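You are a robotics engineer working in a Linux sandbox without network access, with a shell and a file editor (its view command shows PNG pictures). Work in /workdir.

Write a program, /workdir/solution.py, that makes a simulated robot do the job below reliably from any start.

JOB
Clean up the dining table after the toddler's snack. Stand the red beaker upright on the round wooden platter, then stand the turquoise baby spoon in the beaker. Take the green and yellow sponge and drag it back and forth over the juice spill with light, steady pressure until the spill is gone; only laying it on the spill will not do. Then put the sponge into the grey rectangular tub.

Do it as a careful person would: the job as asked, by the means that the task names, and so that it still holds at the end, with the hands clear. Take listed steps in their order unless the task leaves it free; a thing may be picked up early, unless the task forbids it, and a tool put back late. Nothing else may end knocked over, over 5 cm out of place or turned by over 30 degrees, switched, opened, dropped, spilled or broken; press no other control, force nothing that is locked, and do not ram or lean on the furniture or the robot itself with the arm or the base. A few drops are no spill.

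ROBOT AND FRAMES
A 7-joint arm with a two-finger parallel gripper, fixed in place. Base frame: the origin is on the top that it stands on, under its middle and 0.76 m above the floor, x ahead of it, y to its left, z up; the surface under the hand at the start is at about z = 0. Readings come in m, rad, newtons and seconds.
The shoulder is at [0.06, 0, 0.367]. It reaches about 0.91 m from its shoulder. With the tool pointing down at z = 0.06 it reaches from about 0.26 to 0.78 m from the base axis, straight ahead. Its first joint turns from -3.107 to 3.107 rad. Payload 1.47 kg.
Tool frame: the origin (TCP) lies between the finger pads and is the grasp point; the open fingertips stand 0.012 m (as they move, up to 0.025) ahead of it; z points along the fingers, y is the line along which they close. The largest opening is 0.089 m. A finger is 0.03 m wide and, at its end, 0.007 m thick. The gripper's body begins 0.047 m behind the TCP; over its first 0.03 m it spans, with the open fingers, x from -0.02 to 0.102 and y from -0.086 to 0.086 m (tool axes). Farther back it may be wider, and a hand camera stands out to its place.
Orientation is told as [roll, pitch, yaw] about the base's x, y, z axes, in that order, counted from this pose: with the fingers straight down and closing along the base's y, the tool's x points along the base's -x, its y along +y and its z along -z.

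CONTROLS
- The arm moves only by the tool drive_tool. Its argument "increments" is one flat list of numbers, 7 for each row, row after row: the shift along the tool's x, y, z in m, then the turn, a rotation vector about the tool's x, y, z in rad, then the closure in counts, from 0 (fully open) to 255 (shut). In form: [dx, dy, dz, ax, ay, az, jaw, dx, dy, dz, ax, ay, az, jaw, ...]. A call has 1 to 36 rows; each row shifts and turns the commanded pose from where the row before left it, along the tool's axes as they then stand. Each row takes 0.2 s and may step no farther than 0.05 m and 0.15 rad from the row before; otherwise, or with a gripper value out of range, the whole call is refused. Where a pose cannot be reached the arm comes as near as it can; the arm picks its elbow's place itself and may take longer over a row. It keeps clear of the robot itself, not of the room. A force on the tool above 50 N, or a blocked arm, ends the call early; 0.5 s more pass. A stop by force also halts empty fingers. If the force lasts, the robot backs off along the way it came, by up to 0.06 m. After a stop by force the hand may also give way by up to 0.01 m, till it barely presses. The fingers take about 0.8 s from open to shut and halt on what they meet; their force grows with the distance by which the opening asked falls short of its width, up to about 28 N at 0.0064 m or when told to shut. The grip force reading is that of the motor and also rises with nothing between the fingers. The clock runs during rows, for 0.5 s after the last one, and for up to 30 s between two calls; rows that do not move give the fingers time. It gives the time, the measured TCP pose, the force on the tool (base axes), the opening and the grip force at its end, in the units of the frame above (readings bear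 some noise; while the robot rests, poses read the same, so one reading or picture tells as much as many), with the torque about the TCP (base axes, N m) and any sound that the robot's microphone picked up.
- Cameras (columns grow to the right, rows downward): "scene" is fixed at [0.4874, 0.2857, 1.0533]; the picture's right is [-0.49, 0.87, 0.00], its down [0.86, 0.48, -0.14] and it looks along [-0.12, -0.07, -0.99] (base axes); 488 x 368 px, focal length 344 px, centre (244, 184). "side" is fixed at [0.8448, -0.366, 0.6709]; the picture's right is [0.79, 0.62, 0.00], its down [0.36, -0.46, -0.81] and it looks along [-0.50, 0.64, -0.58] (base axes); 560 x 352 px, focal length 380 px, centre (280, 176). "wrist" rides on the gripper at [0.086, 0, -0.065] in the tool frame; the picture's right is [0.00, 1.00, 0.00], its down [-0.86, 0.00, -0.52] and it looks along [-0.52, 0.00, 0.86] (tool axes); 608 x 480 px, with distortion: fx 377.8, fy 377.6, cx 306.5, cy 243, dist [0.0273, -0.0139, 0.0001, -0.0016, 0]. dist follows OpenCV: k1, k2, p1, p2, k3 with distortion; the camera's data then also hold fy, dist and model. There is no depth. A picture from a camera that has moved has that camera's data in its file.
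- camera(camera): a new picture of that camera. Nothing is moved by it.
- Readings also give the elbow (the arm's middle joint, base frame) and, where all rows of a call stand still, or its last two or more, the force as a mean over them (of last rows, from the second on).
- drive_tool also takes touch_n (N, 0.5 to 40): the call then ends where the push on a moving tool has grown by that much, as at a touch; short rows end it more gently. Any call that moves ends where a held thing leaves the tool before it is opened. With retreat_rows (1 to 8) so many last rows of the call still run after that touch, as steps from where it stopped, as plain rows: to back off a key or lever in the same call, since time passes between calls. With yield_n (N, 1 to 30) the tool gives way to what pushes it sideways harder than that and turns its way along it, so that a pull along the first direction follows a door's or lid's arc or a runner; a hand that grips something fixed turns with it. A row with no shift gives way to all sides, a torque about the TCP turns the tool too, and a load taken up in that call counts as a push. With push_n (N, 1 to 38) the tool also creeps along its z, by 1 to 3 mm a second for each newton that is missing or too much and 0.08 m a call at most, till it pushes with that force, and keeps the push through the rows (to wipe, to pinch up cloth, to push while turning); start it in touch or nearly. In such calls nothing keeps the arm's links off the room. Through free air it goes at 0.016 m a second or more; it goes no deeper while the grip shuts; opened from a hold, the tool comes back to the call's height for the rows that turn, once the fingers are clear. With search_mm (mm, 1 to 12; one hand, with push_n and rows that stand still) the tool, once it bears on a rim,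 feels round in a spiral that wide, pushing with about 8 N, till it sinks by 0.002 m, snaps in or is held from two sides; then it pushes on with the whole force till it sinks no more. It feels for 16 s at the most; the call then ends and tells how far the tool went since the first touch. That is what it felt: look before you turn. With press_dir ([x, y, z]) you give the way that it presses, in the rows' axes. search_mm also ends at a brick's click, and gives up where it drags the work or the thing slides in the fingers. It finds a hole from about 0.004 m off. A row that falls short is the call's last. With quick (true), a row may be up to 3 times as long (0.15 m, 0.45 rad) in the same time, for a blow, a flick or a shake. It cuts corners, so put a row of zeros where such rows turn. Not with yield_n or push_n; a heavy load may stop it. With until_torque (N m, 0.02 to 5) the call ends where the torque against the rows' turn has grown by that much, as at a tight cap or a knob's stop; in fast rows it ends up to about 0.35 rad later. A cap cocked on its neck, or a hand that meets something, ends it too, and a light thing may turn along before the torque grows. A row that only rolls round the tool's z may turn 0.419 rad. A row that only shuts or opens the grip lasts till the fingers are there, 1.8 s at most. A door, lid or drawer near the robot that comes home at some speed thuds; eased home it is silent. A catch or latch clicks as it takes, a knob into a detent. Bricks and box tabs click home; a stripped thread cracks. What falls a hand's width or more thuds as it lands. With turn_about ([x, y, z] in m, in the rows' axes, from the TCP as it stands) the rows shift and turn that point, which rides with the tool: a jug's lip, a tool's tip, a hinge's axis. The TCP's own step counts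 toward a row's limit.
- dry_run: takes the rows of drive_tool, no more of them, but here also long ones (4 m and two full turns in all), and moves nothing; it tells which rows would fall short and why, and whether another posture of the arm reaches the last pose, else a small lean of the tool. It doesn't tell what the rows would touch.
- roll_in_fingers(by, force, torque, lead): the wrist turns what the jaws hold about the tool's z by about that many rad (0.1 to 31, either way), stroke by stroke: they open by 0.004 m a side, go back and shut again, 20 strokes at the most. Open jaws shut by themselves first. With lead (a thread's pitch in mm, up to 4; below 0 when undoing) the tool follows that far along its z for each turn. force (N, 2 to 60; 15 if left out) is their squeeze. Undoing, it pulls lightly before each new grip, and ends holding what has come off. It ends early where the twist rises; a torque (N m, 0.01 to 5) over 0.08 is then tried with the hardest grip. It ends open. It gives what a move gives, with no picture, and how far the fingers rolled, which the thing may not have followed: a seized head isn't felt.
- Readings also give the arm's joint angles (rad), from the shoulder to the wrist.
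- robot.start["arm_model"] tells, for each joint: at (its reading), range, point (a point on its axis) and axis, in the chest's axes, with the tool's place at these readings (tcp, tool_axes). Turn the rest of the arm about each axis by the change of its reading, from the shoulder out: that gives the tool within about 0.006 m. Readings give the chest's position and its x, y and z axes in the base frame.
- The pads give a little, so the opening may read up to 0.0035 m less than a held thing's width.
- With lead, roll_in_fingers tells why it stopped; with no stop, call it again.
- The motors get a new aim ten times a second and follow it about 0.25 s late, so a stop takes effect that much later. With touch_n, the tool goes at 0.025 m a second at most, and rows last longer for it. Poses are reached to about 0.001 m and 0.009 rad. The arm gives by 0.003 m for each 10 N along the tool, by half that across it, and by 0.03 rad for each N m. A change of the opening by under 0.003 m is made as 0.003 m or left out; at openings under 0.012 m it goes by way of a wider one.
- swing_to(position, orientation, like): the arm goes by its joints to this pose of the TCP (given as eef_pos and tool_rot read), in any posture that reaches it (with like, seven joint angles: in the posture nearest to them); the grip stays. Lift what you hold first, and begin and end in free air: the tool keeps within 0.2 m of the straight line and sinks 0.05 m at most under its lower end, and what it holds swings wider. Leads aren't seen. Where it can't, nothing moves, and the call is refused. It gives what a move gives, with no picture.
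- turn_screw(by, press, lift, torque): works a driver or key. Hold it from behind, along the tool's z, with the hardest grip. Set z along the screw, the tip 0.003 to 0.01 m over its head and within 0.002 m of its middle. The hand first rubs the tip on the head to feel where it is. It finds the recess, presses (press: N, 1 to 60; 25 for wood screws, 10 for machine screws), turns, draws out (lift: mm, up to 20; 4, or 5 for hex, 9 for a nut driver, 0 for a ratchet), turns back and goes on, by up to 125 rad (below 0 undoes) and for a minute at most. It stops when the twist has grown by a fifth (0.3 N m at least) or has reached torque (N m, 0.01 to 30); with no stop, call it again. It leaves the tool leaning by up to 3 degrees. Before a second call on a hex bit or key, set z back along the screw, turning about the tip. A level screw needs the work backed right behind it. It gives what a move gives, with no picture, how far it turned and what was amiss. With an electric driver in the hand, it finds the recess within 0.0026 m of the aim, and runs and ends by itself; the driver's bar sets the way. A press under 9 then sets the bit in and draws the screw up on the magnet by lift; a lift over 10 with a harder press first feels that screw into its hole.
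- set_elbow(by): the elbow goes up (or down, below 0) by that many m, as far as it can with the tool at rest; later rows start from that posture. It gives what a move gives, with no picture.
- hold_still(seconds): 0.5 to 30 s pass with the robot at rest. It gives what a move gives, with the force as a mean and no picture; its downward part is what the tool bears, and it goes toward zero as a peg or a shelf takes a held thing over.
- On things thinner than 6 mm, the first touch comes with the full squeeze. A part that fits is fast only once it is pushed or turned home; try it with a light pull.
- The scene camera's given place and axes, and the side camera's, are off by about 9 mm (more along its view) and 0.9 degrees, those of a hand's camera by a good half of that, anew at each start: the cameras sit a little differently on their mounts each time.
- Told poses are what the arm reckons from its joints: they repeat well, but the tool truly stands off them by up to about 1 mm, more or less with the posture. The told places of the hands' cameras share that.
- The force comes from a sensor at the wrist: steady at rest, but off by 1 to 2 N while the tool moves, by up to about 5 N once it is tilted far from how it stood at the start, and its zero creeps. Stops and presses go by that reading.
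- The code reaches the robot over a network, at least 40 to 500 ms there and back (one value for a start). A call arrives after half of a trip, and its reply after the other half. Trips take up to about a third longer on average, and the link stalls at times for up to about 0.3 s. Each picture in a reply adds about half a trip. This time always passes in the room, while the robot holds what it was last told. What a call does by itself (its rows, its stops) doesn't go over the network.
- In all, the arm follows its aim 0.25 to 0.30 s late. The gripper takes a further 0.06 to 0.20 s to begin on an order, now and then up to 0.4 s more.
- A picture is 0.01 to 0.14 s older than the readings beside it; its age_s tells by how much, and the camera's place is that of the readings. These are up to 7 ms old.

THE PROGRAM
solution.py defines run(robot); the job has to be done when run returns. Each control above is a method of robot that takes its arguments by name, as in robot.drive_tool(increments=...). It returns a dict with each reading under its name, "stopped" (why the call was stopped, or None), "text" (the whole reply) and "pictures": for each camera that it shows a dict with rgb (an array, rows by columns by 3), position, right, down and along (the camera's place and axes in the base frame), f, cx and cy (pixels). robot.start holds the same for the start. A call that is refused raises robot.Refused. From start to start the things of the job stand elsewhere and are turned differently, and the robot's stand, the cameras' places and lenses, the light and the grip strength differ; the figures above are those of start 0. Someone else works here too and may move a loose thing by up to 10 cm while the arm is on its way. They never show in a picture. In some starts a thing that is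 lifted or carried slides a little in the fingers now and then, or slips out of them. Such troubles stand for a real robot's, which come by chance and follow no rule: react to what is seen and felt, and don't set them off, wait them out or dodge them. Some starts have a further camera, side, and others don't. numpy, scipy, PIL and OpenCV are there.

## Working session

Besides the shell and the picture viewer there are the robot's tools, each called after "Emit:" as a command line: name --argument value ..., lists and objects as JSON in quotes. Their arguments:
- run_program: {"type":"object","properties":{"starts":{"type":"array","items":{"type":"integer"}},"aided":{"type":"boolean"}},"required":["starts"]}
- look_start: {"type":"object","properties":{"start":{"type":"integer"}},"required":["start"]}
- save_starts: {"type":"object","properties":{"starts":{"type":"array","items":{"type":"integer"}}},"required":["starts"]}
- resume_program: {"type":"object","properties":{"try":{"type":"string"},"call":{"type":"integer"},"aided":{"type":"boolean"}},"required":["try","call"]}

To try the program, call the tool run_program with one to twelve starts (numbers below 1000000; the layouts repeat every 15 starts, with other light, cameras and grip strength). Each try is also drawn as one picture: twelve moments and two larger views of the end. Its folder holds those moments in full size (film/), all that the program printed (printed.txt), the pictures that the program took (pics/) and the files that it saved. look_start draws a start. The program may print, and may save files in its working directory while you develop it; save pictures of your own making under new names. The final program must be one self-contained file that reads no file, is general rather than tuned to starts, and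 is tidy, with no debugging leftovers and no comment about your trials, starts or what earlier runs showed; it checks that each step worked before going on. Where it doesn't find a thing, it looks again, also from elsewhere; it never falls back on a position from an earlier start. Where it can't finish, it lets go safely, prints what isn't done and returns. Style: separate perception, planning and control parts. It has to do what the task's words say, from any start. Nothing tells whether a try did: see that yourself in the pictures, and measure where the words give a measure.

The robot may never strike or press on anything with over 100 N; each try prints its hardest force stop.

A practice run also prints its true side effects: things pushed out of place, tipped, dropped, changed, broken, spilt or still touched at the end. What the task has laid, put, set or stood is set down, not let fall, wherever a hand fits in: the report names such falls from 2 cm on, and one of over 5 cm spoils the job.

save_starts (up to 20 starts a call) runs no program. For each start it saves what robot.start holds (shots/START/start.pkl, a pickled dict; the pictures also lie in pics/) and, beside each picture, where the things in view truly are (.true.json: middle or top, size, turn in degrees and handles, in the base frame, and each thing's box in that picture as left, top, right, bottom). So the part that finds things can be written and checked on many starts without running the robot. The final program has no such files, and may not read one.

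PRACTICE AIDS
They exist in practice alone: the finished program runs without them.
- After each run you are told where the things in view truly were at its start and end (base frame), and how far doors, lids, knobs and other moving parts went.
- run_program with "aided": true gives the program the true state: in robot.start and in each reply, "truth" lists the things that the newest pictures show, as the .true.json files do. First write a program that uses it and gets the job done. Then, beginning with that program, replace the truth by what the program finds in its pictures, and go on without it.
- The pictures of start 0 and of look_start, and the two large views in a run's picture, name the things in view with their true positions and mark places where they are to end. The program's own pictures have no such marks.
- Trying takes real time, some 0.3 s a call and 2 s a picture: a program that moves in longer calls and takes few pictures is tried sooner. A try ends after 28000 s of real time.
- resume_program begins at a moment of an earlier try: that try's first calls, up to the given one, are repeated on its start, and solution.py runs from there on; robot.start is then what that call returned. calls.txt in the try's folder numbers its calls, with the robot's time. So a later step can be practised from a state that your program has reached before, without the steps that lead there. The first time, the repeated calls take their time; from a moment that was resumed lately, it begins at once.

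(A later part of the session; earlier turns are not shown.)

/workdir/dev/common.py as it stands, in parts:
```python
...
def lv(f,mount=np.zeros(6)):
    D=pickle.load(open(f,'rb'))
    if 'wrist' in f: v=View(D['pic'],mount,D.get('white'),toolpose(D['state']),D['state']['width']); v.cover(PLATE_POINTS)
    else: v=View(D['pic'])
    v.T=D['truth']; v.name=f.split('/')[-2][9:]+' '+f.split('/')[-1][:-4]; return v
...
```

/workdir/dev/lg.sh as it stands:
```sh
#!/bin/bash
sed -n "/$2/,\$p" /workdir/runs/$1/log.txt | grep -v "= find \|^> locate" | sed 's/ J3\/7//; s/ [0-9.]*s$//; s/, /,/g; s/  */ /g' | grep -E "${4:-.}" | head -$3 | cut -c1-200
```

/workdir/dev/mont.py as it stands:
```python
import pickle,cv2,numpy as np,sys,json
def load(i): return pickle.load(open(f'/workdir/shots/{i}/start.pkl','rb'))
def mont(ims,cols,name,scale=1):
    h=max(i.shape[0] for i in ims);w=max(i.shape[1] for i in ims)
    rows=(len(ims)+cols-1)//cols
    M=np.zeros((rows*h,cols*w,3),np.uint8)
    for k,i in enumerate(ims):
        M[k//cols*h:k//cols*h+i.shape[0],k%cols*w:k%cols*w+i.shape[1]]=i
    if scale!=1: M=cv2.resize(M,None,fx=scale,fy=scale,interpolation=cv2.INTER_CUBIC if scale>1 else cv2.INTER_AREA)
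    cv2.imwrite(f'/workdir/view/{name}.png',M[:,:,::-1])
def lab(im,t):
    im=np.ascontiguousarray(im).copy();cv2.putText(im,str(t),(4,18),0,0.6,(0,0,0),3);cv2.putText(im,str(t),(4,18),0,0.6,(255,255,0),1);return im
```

Emit:
run_program --starts '[15,16,18,21,23,26,28,29,19,24,27,22]' --aided true

```text
start 15: the program ran to its end; ended at 237 s after 152 calls; force stops 0; side effects: none; picture: runs/014_start15/film.png
truly, at the start (base frame, m): red beaker middle [0.235, 0.365, 0.043], turned 134.0 degrees; wooden platter middle [0.51, 0.075, 0.01], turned 134.0 degrees; baby spoon middle [0.35, 0.461, 0.003], turned 134.0 degrees; sponge middle [0.192, 0.194, 0.016]; sink caddy middle [0.535, 0.513, 0.045], turned 134.0 degrees
truly, at the end (base frame, m): red beaker middle [0.51, 0.074, 0.048], turned 96.0 degrees; wooden platter middle [0.51, 0.075, 0.01], turned 134.0 degrees; baby spoon middle [0.504, 0.058, 0.073], turned 75.0 degrees; sponge middle [0.551, 0.49, 0.02]; sink caddy middle [0.535, 0.513, 0.045], turned 134.0 degrees
stand beaker on platter: the beaker slipped out of the fingers
The job is done.

start 16: the program ran to its end; ended at 268 s after 132 calls; force stops 0; side effects: none; picture: runs/014_start16/film.png
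truly, at the start (base frame, m): red beaker middle [0.133, 0.361, 0.043], turned 137.0 degrees; wooden platter middle [0.427, 0.09, 0.01], turned 137.0 degrees; baby spoon middle [0.242, 0.465, 0.003], turned 137.0 degrees; sponge middle [0.233, 0.198, 0.016]; sink caddy middle [0.424, 0.529, 0.045], turned 137.0 degrees
truly, at the end (base frame, m): red beaker middle [0.423, 0.093, 0.048], turned 76.0 degrees; wooden platter middle [0.427, 0.09, 0.01], turned 137.0 degrees; baby spoon middle [0.419, 0.078, 0.073], turned 72.0 degrees; sponge middle [0.444, 0.509, 0.02]; sink caddy middle [0.424, 0.529, 0.045], turned 137.0 degrees; bunch of bananas middle [0.735, 0.492, 0.24], turned 134.0 degrees; wire fruit stand middle [0.717, 0.455, 0.216], turned -171.0 degrees
The job is done.

start 18: the program ran to its end; ended at 221 s after 131 calls; force stops 0; side effects: none; picture: runs/014_start18/film.png
truly, at the start (base frame, m): red beaker middle [0.473, -0.316, 0.043], turned 7.0 degrees; wooden platter middle [0.076, -0.365, 0.01], turned 7.0 degrees; baby spoon middle [0.481, -0.467, 0.003], turned 7.0 degrees; sponge middle [0.344, -0.084, 0.016]; sink caddy middle [0.412, -0.646, 0.045], turned 7.0 degrees
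truly, at the end (base frame, m): red beaker middle [0.078, -0.364, 0.048], turned -45.0 degrees; wooden platter middle [0.076, -0.365, 0.01], turned 7.0 degrees; baby spoon middle [0.069, -0.351, 0.073], turned -62.0 degrees; sponge middle [0.386, -0.656, 0.02]; sink caddy middle [0.412, -0.646, 0.045], turned 7.0 degrees
The job is done.

start 21: the program ran to its end; ended at 241 s after 141 calls; force stops 0; side effects: none; picture: runs/014_start21/film.png
truly, at the start (base frame, m): red beaker middle [0.354, 0.011, 0.043], turned 90.0 degrees; wooden platter middle [0.353, -0.389, 0.01], turned 90.0 degrees; baby spoon middle [0.504, 0.001, 0.003], turned 90.0 degrees; sponge middle [0.158, -0.136, 0.016]; sink caddy middle [0.673, -0.09, 0.045], turned 90.0 degrees; striped baby top middle [0.536, 0.41, 0.191], its own corners [[0.654, 0.456, 0.028], [0.42, 0.461, 0.041], [0.509, 0.383, 0.225], [0.52, 0.374, 0.23]], 40% lying open; kitchen roll middle [0.868, -0.05, 0.12], turned 90.0 degrees
truly, at the end (base frame, m): red beaker middle [0.353, -0.389, 0.048], turned 37.0 degrees; wooden platter middle [0.353, -0.389, 0.01], turned 90.0 degrees; baby spoon middle [0.339, -0.396, 0.073], turned 28.0 degrees; sponge middle [0.672, -0.118, 0.02]; sink caddy middle [0.673, -0.09, 0.045], turned 90.0 degrees; bunch of bananas middle [0.856, -0.344, 0.24], turned 86.0 degrees
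The job is done.

start 23: the program ran to its end; ended at 234 s after 138 calls; force stops 0; side effects: none; picture: runs/014_start23/film.png
truly, at the start (base frame, m): red beaker middle [0.342, 0.464, 0.043], turned 92.0 degrees; wooden platter middle [0.354, 0.064, 0.01], turned 92.0 degrees; baby spoon middle [0.492, 0.459, 0.003], turned 92.0 degrees; sponge middle [0.147, 0.403, 0.016]; sink caddy middle [0.665, 0.374, 0.045], turned 92.0 degrees
truly, at the end (base frame, m): red beaker middle [0.345, 0.065, 0.048], turned 37.0 degrees; wooden platter middle [0.354, 0.064, 0.01], turned 92.0 degrees; baby spoon middle [0.343, 0.049, 0.073], turned 89.0 degrees; sponge middle [0.665, 0.351, 0.02]; sink caddy middle [0.665, 0.374, 0.045], turned 92.0 degrees
The job is done.

start 26: the program ran to its end; ended at 374 s after 265 calls; force stops 0; side effects: none; picture: runs/014_start26/film.png
truly, at the start (base frame, m): red beaker middle [0.339, -0.201, 0.043], turned 45.0 degrees; wooden platter middle [0.054, -0.482, 0.01], turned 45.0 degrees; baby spoon middle [0.437, -0.315, 0.003], turned 45.0 degrees; sponge middle [0.142, -0.176, 0.016]; sink caddy middle [0.492, -0.499, 0.045], turned 45.0 degrees
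truly, at the end (base frame, m): red beaker middle [0.051, -0.481, 0.048], turned -11.0 degrees; wooden platter middle [0.054, -0.482, 0.01], turned 45.0 degrees; baby spoon middle [0.036, -0.476, 0.073], turned -17.0 degrees; sponge middle [0.362, -0.296, 0.016]; sink caddy middle [0.492, -0.499, 0.045], turned 45.0 degrees
put sponge in tub: it found no way there; nothing moved
put sponge in tub: it found no way there; nothing moved
put sponge in tub: it found no way there; nothing moved
put sponge in tub: it found no way there; nothing moved
Not done: put sponge in tub.

start 28: the program ran to its end; ended at 260 s after 134 calls; force stops 0; side effects: none; picture: runs/014_start28/film.png
truly, at the start (base frame, m): red beaker middle [0.193, 0.421, 0.043], turned 137.0 degrees; wooden platter middle [0.484, 0.146, 0.01], turned 137.0 degrees; baby spoon middle [0.303, 0.523, 0.003], turned 137.0 degrees; sponge middle [0.212, 0.231, 0.016]; sink caddy middle [0.486, 0.585, 0.045], turned 137.0 degrees; striped baby top middle [0.027, 0.827, 0.191], its own corners [[0.075, 0.944, 0.028], [-0.089, 0.777, 0.041], [0.028, 0.788, 0.225], [0.043, 0.79, 0.23]], 40% lying open
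truly, at the end (base frame, m): red beaker middle [0.481, 0.148, 0.048], turned 91.0 degrees; wooden platter middle [0.484, 0.146, 0.01], turned 137.0 degrees; baby spoon middle [0.488, 0.133, 0.073], turned 119.0 degrees; sponge middle [0.511, 0.571, 0.02]; sink caddy middle [0.486, 0.585, 0.045], turned 137.0 degrees
The job is done.

start 29: the program ran to its end; ended at 205 s after 129 calls; force stops 0; side effects: none; picture: runs/014_start29/film.png
truly, at the start (base frame, m): red beaker middle [0.495, -0.283, 0.043], turned 6.0 degrees; wooden platter middle [0.097, -0.324, 0.01], turned 6.0 degrees; baby spoon middle [0.501, -0.433, 0.003], turned 6.0 degrees; sponge middle [0.345, -0.04, 0.016]; sink caddy middle [0.428, -0.612, 0.045], turned 6.0 degrees
truly, at the end (base frame, m): red beaker middle [0.102, -0.323, 0.048], turned -51.0 degrees; wooden platter middle [0.097, -0.324, 0.01], turned 6.0 degrees; baby spoon middle [0.086, -0.327, 0.073], turned 13.0 degrees; sponge middle [0.402, -0.609, 0.02]; sink caddy middle [0.428, -0.612, 0.045], turned 6.0 degrees
The job is done.

start 19: the program ran to its end; ended at 245 s after 146 calls; force stops 0; side effects: none; picture: runs/014_start19/film.png
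truly, at the start (base frame, m): red beaker middle [0.589, -0.042, 0.043], turned 49.0 degrees; wooden platter middle [0.327, -0.344, 0.01], turned 49.0 degrees; baby spoon middle [0.696, -0.148, 0.003], turned 49.0 degrees; sponge middle [0.357, 0.047, 0.016]; sink caddy middle [0.765, -0.327, 0.045], turned 49.0 degrees
truly, at the end (base frame, m): red beaker middle [0.325, -0.345, 0.048], turned -6.0 degrees; wooden platter middle [0.327, -0.344, 0.01], turned 49.0 degrees; baby spoon middle [0.31, -0.34, 0.073], turned -15.0 degrees; sponge middle [0.75, -0.348, 0.02]; sink caddy middle [0.765, -0.327, 0.045], turned 49.0 degrees
stand beaker on platter: the beaker is not where it was
The job is done.

start 24: the program ran to its end; ended at 242 s after 134 calls; force stops 0; side effects: none; picture: runs/014_start24/film.png
truly, at the start (base frame, m): red beaker middle [0.402, 0.115, 0.043], turned 92.0 degrees; wooden platter middle [0.418, -0.285, 0.01], turned 92.0 degrees; baby spoon middle [0.552, 0.111, 0.003], turned 92.0 degrees; sponge middle [0.22, -0.059, 0.016]; sink caddy middle [0.726, 0.028, 0.045], turned 92.0 degrees; striped baby top middle [0.566, 0.522, 0.191], its own corners [[0.682, 0.572, 0.028], [0.448, 0.567, 0.041], [0.54, 0.493, 0.225], [0.552, 0.484, 0.23]], 40% lying open
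truly, at the end (base frame, m): red beaker middle [0.414, -0.284, 0.048], turned 32.0 degrees; wooden platter middle [0.418, -0.285, 0.01], turned 92.0 degrees; baby spoon middle [0.4, -0.292, 0.073], turned 30.0 degrees; sponge middle [0.727, 0.0, 0.02]; sink caddy middle [0.726, 0.028, 0.045], turned 92.0 degrees
The job is done.

start 27: the program ran to its end; ended at 347 s after 268 calls; force stops 0; side effects: none; picture: runs/014_start27/film.png
truly, at the start (base frame, m): red beaker middle [0.256, 0.351, 0.043], turned 128.0 degrees; wooden platter middle [0.503, 0.037, 0.01], turned 128.0 degrees; baby spoon middle [0.38, 0.436, 0.003], turned 128.0 degrees; sponge middle [0.238, 0.102, 0.016]; sink caddy middle [0.569, 0.47, 0.045], turned 128.0 degrees; striped baby top middle [0.151, 0.777, 0.191], its own corners [[0.215, 0.886, 0.028], [0.029, 0.744, 0.041], [0.147, 0.738, 0.225], [0.161, 0.738, 0.23]], 40% lying open
truly, at the end (base frame, m): red beaker middle [0.502, 0.04, 0.048], turned 73.0 degrees; wooden platter middle [0.503, 0.037, 0.01], turned 128.0 degrees; baby spoon middle [0.498, 0.025, 0.073], turned 74.0 degrees; sponge middle [0.358, 0.297, 0.016]; sink caddy middle [0.569, 0.47, 0.045], turned 128.0 degrees
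put sponge in tub: it found no way there; nothing moved
put sponge in tub: it found no way there; nothing moved
put sponge in tub: it found no way there; nothing moved
put sponge in tub: it found no way there; nothing moved
Not done: put sponge in tub.

start 22: the program ran to its end; ended at 258 s after 153 calls; force stops 0; side effects: none; picture: runs/014_start22/film.png
truly, at the start (base frame, m): red beaker middle [0.468, -0.386, 0.043], turned 6.0 degrees; wooden platter middle [0.071, -0.426, 0.01], turned 6.0 degrees; baby spoon middle [0.474, -0.536, 0.003], turned 6.0 degrees; sponge middle [0.3, -0.143, 0.016]; sink caddy middle [0.401, -0.715, 0.045], turned 6.0 degrees
truly, at the end (base frame, m): red beaker middle [0.075, -0.425, 0.048], turned -34.0 degrees; wooden platter middle [0.071, -0.426, 0.01], turned 6.0 degrees; baby spoon middle [0.067, -0.411, 0.073], turned -56.0 degrees; sponge middle [0.377, -0.718, 0.02]; sink caddy middle [0.401, -0.715, 0.045], turned 6.0 degrees
The job is done.
```

```bash
cd /workdir; for s in 26 27; do echo == $s; sed -n '/> put_sponge_in_tub/,$p' runs/014_start$s/log.txt | grep -v "= find \|^> locate" | awk '/ dry /{c++; if(c>2) next} !/ dry /{c=0} {print}' | sed 's/ J3\/7//; s/ [0-9.]*s$//; s/, /,/g; s/  */ /g' | cut -c1-190 | head -36; done; python - <<'E'
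import sys; sys.path.insert(0,'dev')
from common import *
np.set_printoptions(precision=2)
for r in ('014_start26','014_start27'):
  for n in range(28,40):
    v=lv(f'/workdir/runs/{r}/{n}_wrist.pkl'); print(n,np.array(v.state['joint angles']),np.array(v.state['elbow']),np.array(v.state['eef_pos']))
E
```

```text
== 26
> put_sponge_in_tub
> put_aside
 112 drive 10 t 193 [0.4406,-0.4947,0.2108] F [-0.6,0.0,-0.7] w 0.0889 0 -0.1 2.0 
 = start_best <plan c0.01 [0.441,-0.496,0.212] tw0.86 lean[0.3,-0.26]>
 113 PIC 31
 = locate <tub flat [0.4924,-0.4983,0.045] rv[0,0,45] s1.00>
 = sponge_lies_in False
> pick sponge
> put_aside
 115 drive 10 t 196.4 [0.3119,-0.2968,0.2038] F [-0.2,0.1,-0.2] w 0.0889 0 0.0 1.4 
 = start_best <plan c0.02 [0.311,-0.297,0.203] tw0.89 lean[0.31,-0.25]>
 116 PIC 32
 = locate <sponge flat [0.3607,-0.2955,0.016] rv[0,0,18] s0.98>
 118 drive 10 t 199.8 [0.2749,-0.3228,0.0757] F [-0.2,-0.1,-0.5] w 0.0889 0.1 0.2 0.4 
 = start_best <plan c0.06 [0.324,-0.307,0.031] tw1.29 lean[0.82,-0.23]>
 119 PIC 33
 = follow <sponge flat [0.3603,-0.2952,0.016] rv[0,0,17] s0.99>
 120 drive 14 touch_n=3.0 t 203.5 [0.3238,-0.3072,0.0316] F [-0.5,-0.1,-0.3] w 0.0889 0.1 0.3 0.3 
 121 PIC 34
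 = follow <sponge flat [0.3602,-0.2951,0.016] rv[0,0,17] s0.98>
 122 drive 2 t 205.5 [0.3233,-0.3077,0.0325] F [-1.9,-0.2,2.0] w 0.0479 5.4 0.3 0.3 
 = squared_up <sponge flat [0.0134,-0.0,0.0402] rv[-180,-49,0] s0.98>
 123 PIC 35
 = follow_in_hand <sponge flat [0.0134,0.0,0.0402] rv[-180,-49,0] s0.95>
 124 drive 7 t 207.9 [0.2743,-0.3223,0.076] F [0.0,0.0,-0.7] w 0.0475 4.3 0.2 0.4 
 125 dry would fall short: row 6,7,8,9 (row 6: the arm is stretched; short by 0.032 m and 0.122 rad; another posture of the arm reaches the last pose)
 126 dry would fall short: row 6,7,8,9 (row 6: the arm is stretched; short by 0.03 m and 0.105 rad; another posture of the arm reaches the last pose)
 141 drive 22 t 216.4 [0.2611,-0.3446,0.2995] F [-0.2,0.3,-0.4] w 0.0475 4.7 -0.6 2.9 
 142 set_e 0 t 217.4 [0.2611,-0.3445,0.2994] F [-0.1,0.3,-0.5] w 0.0475 3.6 -0.6 2.9 ('out of reach,approached as far as the arm can','row 1')
 REFUSED swing_to it found no way there; nothing moved
> put_sponge_in_tub
> put_aside
 144 drive 22 t 223 [0.3244,-0.3065,0.0727] F [-0.2,0.0,-0.3] w 0.0475 4.2 -0.0 0.1 
 = start_best <plan c0.16 [0.324,-0.306,0.033] tw1.12 lean[0.76,-0.37]>
 145 drive 36 touch_n=2.0 t 227.9 [0.3233,-0.306,0.0346] F [-0.3,0.0,0.6] w 0.0479 4 -0.0 0.1 stopped in row 21: TOUCH
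> let_go
== 27
> put_sponge_in_tub
> put_aside
 110 dry would fall short: row 5 (row 5: the arm is stretched; short by 0.031 m and 0.0 rad; another posture of the arm reaches the last pose)
 112 drive 8 t 179.4 [0.5476,0.4233,0.2122] F [0.0,0.2,0.3] w 0.0884 0 -0.2 2.4 
 = start_best <plan c0.02 [0.548,0.423,0.212] tw0.43 lean[0.17,-0.36]>
 113 PIC 31
 = locate <tub flat [0.5691,0.4703,0.045] rv[0,0,128] s1.00>
 = sponge_lies_in False
> pick sponge
> put_aside
 115 drive 12 t 182.9 [0.3592,0.2471,0.2049] F [0.1,0.1,0.3] w 0.0884 0 0.0 1.4 
 = start_best <plan c0.03 [0.359,0.248,0.206] tw0.89 lean[0.31,-0.25]>
 116 PIC 32
 = locate <sponge flat [0.3575,0.2981,0.016] rv[0,0,107] s0.99>
 118 drive 10 t 186.1 [0.3839,0.2112,0.0763] F [-0.2,0.2,0.5] w 0.0884 0 0.2 0.3 
 = start_best <plan c0.07 [0.369,0.261,0.031] tw1.28 lean[0.82,-0.24]>
 119 PIC 33
 = follow <sponge flat [0.3572,0.2979,0.016] rv[0,0,107] s0.97>
 120 drive 14 touch_n=3.0 t 189.7 [0.3681,0.2603,0.0312] F [0.3,0.2,0.3] w 0.0884 0.2 0.3 0.3 
 121 PIC 34
 = follow <sponge flat [0.3572,0.2989,0.016] rv[0,0,107] s0.97>
 122 drive 2 t 191.5 [0.3682,0.26,0.0321] F [0.6,-1.3,2.9] w 0.0484 4.8 0.3 0.3 
 = squared_up <sponge flat [0.0144,0.0,0.041] rv[-180,-49,0] s0.97>
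 123 PIC 35
 = follow_in_hand <sponge flat [0.0144,0.0,0.041] rv[-180,-49,0] s0.94>
 124 drive 7 t 193.7 [0.3837,0.2112,0.0757] F [0.2,0.1,0.1] w 0.0481 3.6 0.2 0.4 
 125 dry would fall short: row 6,7,8,9 (row 6: the arm is stretched; short by 0.052 m and 0.14 rad; another posture of the arm reaches the last pose)
 126 dry would fall short: row 6,7,8,9 (row 6: the arm is stretched; short by 0.055 m and 0.157 rad; another posture of the arm reaches the last pose)
 141 drive 22 t 201.1 [0.4069,0.1984,0.2999] F [-0.1,0.0,-0.1] w 0.0481 3.6 -0.7 2.9 
 142 set_e 0 t 202 [0.4068,0.1984,0.2998] F [-0.1,0.0,-0.2] w 0.0481 3.1 -0.7 2.9 ('out of reach,approached as far as the arm can','row 1')
 REFUSED swing_to it found no way there; nothing moved
> put_sponge_in_tub
> put_aside
 144 drive 22 t 207.3 [0.3673,0.2582,0.072] F [0.1,0.1,0.2] w 0.0481 3.7 -0.1 0.1 
 = start_best <plan c0.34 [0.368,0.259,0.032] tw1.13 lean[0.77,-0.36]>
 145 drive 35 touch_n=2.0 t 212.3 [0.3671,0.2589,0.034] F [0.3,0.0,1.5] w 0.0481 3.7 -0.0 0.1 stopped in row 22: TOUCHTraceback (most recent call last):
  File "<stdin>", line 6, in <module>
AttributeError: 'View' object has no attribute 'state'
```

```bash
cd /workdir && python - <<'E'
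import sys; sys.path.insert(0,'dev')
from common import *
np.set_printoptions(precision=2)
for r in ('014_start26','014_start27'):
  for n in (5,22,24,25,26,27,29,30,31,33,35):
    st=pickle.load(open(f'/workdir/runs/{r}/{n:02d}_wrist.pkl','rb'))['state']; print(n,np.array(st['joint angles']),np.array(st['elbow']),np.array(st['eef_pos']))
for i in range(15): print(i,np.array(load(i)['joint angles']),np.array(load(i)['eef_pos']))
E
grep -h "set_e\|swing" runs/014_*/log.txt | cut -c1-170 | sed 's/F \[.*\] w//' | head -40
```

```text
5 [-0.56 -0.01 -0.47  2.52 -0.01  0.63  0.02] [ 0.09 -0.04  0.66] [ 0.26 -0.34  0.18]
22 [-1.21  0.05  0.27  2.57  0.76  0.21 -1.15] [ 0.1  -0.06  0.66] [ 0.31 -0.37  0.19]
24 [-0.72  0.45  0.14  2.44 -0.49  1.1   3.06] [ 0.2  -0.11  0.61] [ 0.2  -0.18  0.08]
25 [-0.57  0.55 -0.09  2.55 -0.54  0.86  3.07] [ 0.22 -0.11  0.59] [ 0.15 -0.18  0.03]
26 [-0.57  0.55 -0.09  2.55 -0.53  0.86  3.07] [ 0.22 -0.11  0.59] [ 0.15 -0.18  0.03]
27 [-0.56  0.47 -0.2   2.44 -2.16  0.63  2.96] [ 0.21 -0.1   0.6 ] [ 0.32 -0.37  0.07]
29 [-0.64  0.55 -0.01  2.35 -2.04  0.78  2.88] [ 0.22 -0.12  0.59] [ 0.36 -0.36  0.07]
30 [-1.51  0.53  0.25  1.88 -2.72 -0.61  1.68] [ 0.08 -0.19  0.59] [ 0.29 -0.4   0.17]
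31 [-1.03  1.16 -0.11  0.59 -2.68 -1.2   2.  ] [ 0.2  -0.25  0.44] [ 0.44 -0.49  0.21]
33 [-1.75  0.94  0.2   1.98 -2.22 -0.83  0.38] [ 0.02 -0.27  0.5 ] [ 0.27 -0.32  0.08]
35 [-1.74  1.07  0.29  1.97 -2.14 -0.67  0.3 ] [ 0.03 -0.28  0.46] [ 0.32 -0.31  0.03]
5 [ 0.58 -0.01 -0.06  2.52 -0.    0.62  0.  ] [0.1  0.03 0.66] [0.4  0.19 0.18]
22 [ 0.24  0.11  0.46  2.49 -0.85  0.27  1.19] [0.13 0.04 0.65] [0.41 0.31 0.19]
24 [ 0.53  0.26  0.23  2.63 -0.39  0.82  3.06] [0.16 0.07 0.64] [0.25 0.13 0.08]
25 [ 0.72  0.38 -0.02  2.68 -0.43  0.61  3.07] [0.18 0.1  0.62] [0.24 0.11 0.03]
26 [ 0.72  0.38 -0.01  2.68 -0.42  0.61  3.07] [0.18 0.1  0.62] [0.24 0.11 0.03]
27 [ 0.79  0.63 -0.1   2.04 -1.39  0.3   2.04] [0.22 0.15 0.57] [0.5  0.35 0.07]
29 [ 0.54  0.58  0.07  2.12 -2.29  0.32  2.56] [0.23 0.11 0.58] [0.49 0.31 0.07]
30 [ 0.22  0.59  0.19  1.76 -2.73 -0.66  1.72] [0.26 0.05 0.58] [0.46 0.27 0.17]
31 [ 0.71  1.04 -0.25  0.79 -2.66 -1.01  2.42] [0.28 0.17 0.47] [0.55 0.42 0.21]
33 [-0.18  0.93  0.18  2.   -2.18 -0.82  0.34] [ 0.32 -0.04  0.5 ] [0.38 0.21 0.08]
35 [-0.16  1.07  0.27  1.98 -2.1  -0.68  0.27] [ 0.34 -0.03  0.46] [0.37 0.26 0.03]
0 [ 1.23 -0.68 -0.67  2.36 -0.41  1.37 -2.38] [0.37 0.12 0.37]
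1 [ 0.67 -0.2   0.06  2.12  0.01  1.22 -2.42] [0.37 0.28 0.37]
2 [ 1.12 -0.38 -0.97  2.29 -0.35  1.1  -2.79] [0.46 0.03 0.31]
3 [-0.9  -0.07  0.03  2.12  0.    1.09  2.27] [ 0.35 -0.34  0.33]
4 [-1.16  0.06  0.    1.94  0.    1.14  1.98] [ 0.26 -0.45  0.34]
5 [ 0.98 -0.51 -0.5   2.46 -0.26  1.15 -2.49] [0.37 0.14 0.33]
6 [ 1.48 -0.84 -1.05  2.3  -0.71  1.4  -2.38] [0.43 0.05 0.34]
7 [-1.85 -0.91  1.21  2.22  0.84  1.41  2.14] [ 0.45 -0.13  0.31]
8 [ 1.61 -0.74 -1.06  2.06 -0.63  1.51 -2.41] [0.46 0.07 0.4 ]
9 [-0.63 -0.21 -0.11  2.11 -0.02  1.24  2.42] [ 0.37 -0.28  0.38]
10 [ 1.27 -0.5  -0.69  2.36 -0.34  1.2  -2.38] [0.38 0.16 0.34]
11 [-1.55  0.12 -0.05  1.9   0.01  1.12  1.53] [ 0.04 -0.51  0.33]
12 [ 1.01 -0.34  0.12  2.43  0.05  1.04 -2.04] [0.21 0.33 0.31]
13 [ 1.63  0.16  0.1   1.74 -0.02  1.24 -1.41] [-0.02  0.52  0.36]
14 [-1.05 -0.09  0.04  2.02  0.    1.22  2.13] [ 0.3  -0.38  0.37]
   2 set_e 0 t 8.4 [0.3893, 0.2274, 0.2999]  0.0888 0 J3/7 -0.6 0.1  ('out of reach, approached as far as the arm can', 'row 1')
   3 swing 0 t 9.9 [0.3894, 0.2274, 0.2992]  0.0888 0 J3/7 -0.0 0.0 
   131 set_e 0 t 265.6 [0.357, 0.2679, 0.3002]  0.0884 0.1 J3/7 -0.9 0.2  ('out of reach, approached as far as the arm can', 'row 1')
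   132 swing 0 t 267.7 [0.3569, 0.2684, 0.3004]  0.0884 0 J3/7 0.0 -0.0 
   2 set_e 0 t 6.8 [0.2671, -0.3419, 0.2994]  0.0887 0 J3/7 0.6 -0.1  ('out of reach, approached as far as the arm can', 'row 1')
   3 swing 0 t 8.5 [0.2667, -0.3418, 0.2995]  0.0887 0.2 J3/7 -0.0 -0.0 
   2 set_e 0 t 9.2 [0.4247, -0.1905, 0.2997]  0.0887 0 J3/7 -0.6 0.1  ('out of reach, approached as far as the arm can', 'row 1')
   3 swing 0 t 10.8 [0.4243, -0.1902, 0.2997]  0.0887 0.1 J3/7 -0.0 0.0 
   56 set_e 0 t 92.3 [0.4291, -0.1824, 0.3]  0.0887 0 J3/7 -2.4 -0.1  ('out of reach, approached as far as the arm can', 'row 1')
   57 swing 0 t 95.9 [0.4294, -0.1827, 0.3005]  0.0887 0.1 J3/7 -0.0 -0.0 
   2 set_e 0 t 10.7 [0.4142, -0.1857, 0.3004]  0.0889 0.1 J3/7 -0.2 0.0  ('out of reach, approached as far as the arm can', 'row 1')
   43 set_e 0 t 72.9 [0.4136, -0.1862, 0.2988]  0.0889 0.1 J3/7 -2.3 -0.2  ('out of reach, approached as far as the arm can', 'row 1')
   44 swing 0 t 76.4 [0.4137, -0.1863, 0.2989]  0.0889 0 J3/7 -0.0 0.0 
   115 set_e 0 t 200.4 [0.4151, -0.1848, 0.3005]  0.0885 0.1 J3/7 2.5 0.1  ('out of reach, approached as far as the arm can', 'row 1')
   116 swing 0 t 204.2 [0.4146, -0.1844, 0.3005]  0.0885 0 J3/7 0.0 0.0 
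   140 set_e 0 t 239.8 [0.4153, -0.1826, 0.3003]  0.0889 0.1 J3/7 -0.5 0.1  ('out of reach, approached as far as the arm can', 'row 1')
   141 swing 0 t 241.2 [0.4154, -0.1825, 0.3]  0.0889 0 J3/7 -0.0 0.0 
   42 set_e 0 t 71.3 [0.2433, -0.3568, 0.3001]  0.0889 0.1 J3/7 -2.5 -0.2  ('out of reach, approached as far as the arm can', 'row 1')
   43 swing 0 t 75.1 [0.2431, -0.3564, 0.3002]  0.0889 0.1 J3/7 -0.0 0.0 
   108 set_e 0 t 163.9 [0.243, -0.3556, 0.2991]  0.0479 6.3 J3/7 0.9 -0.2  ('out of reach, approached as far as the arm can', 'row 1')
   109 swing 0 t 165.9 [0.2428, -0.3553, 0.2991]  0.0479 6.5 J3/7 -0.0 0.0 
   80 set_e 0 t 127.4 [0.3704, 0.2523, 0.3]  0.0888 0 J3/7 2.5 0.2  ('out of reach, approached as far as the arm can', 'row 1')
   81 swing 0 t 131.6 [0.3698, 0.2524, 0.2998]  0.0888 0.1 J3/7 0.1 -0.0 
   137 set_e 0 t 232.6 [0.3709, 0.2518, 0.3004]  0.0888 0.1 J3/7 0.7 -0.2  ('out of reach, approached as far as the arm can', 'row 1')
   138 swing 0 t 234.3 [0.371, 0.2521, 0.3]  0.0888 0.2 J3/7 0.0 -0.0 
   109 set_e 0 t 200.5 [0.4507, -0.0837, 0.2993]  0.0883 0.1 J3/7 -0.6 0.1  ('out of reach, approached as far as the arm can', 'row 1')
   110 swing 0 t 202.1 [0.4507, -0.084, 0.2994]  0.0883 0 J3/7 -0.0 -0.0 
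   134 set_e 0 t 242.1 [0.4516, -0.0826, 0.3]  0.0888 0.1 J3/7 -0.3 0.1  ('out of reach, approached as far as the arm can', 'row 1')
   42 set_e 0 t 69.1 [0.2606, -0.3457, 0.3002]  0.0889 0.1 J3/7 -2.3 -0.2  ('out of reach, approached as far as the arm can', 'row 1')
   43 swing 0 t 72.8 [0.2605, -0.3454, 0.3002]  0.0889 0 J3/7 -0.0 0.0 
   142 set_e 0 t 217.4 [0.2611, -0.3445, 0.2994]  0.0475 3.6 J3/7 -0.6 2.9  ('out of reach, approached as far as the arm can', 'row 1')
   REFUSED swing_to it found no way there; nothing moved
   179 set_e 0 t 260.2 [0.2607, -0.346, 0.3002]  0.0475 4 J3/7 -0.3 3.0  ('out of reach, approached as far as the arm can', 'row 1')
   REFUSED swing_to it found no way there; nothing moved
   216 set_e 0 t 303.4 [0.2622, -0.3459, 0.2999]  0.0471 4.2 J3/7 -0.7 2.9  ('out of reach, approached as far as the arm can', 'row 1')
   REFUSED swing_to it found no way there; nothing moved
   253 set_e 0 t 349.5 [0.2607, -0.3461, 0.3]  0.0471 3.2 J3/7 -0.9 2.8  ('out of reach, approached as far as the arm can', 'row 1')
   REFUSED swing_to it found no way there; nothing moved
   260 set_e 0 t 368.9 [0.2614, -0.3458, 0.3001]  0.0889 0.2 J3/7 -0.9 2.8  ('out of reach, approached as far as the arm can', 'row 1')
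   261 swing 0 t 373.5 [0.2612, -0.3456, 0.3006]  0.0889 0.1 J3/7 -0.0 0.0 
```

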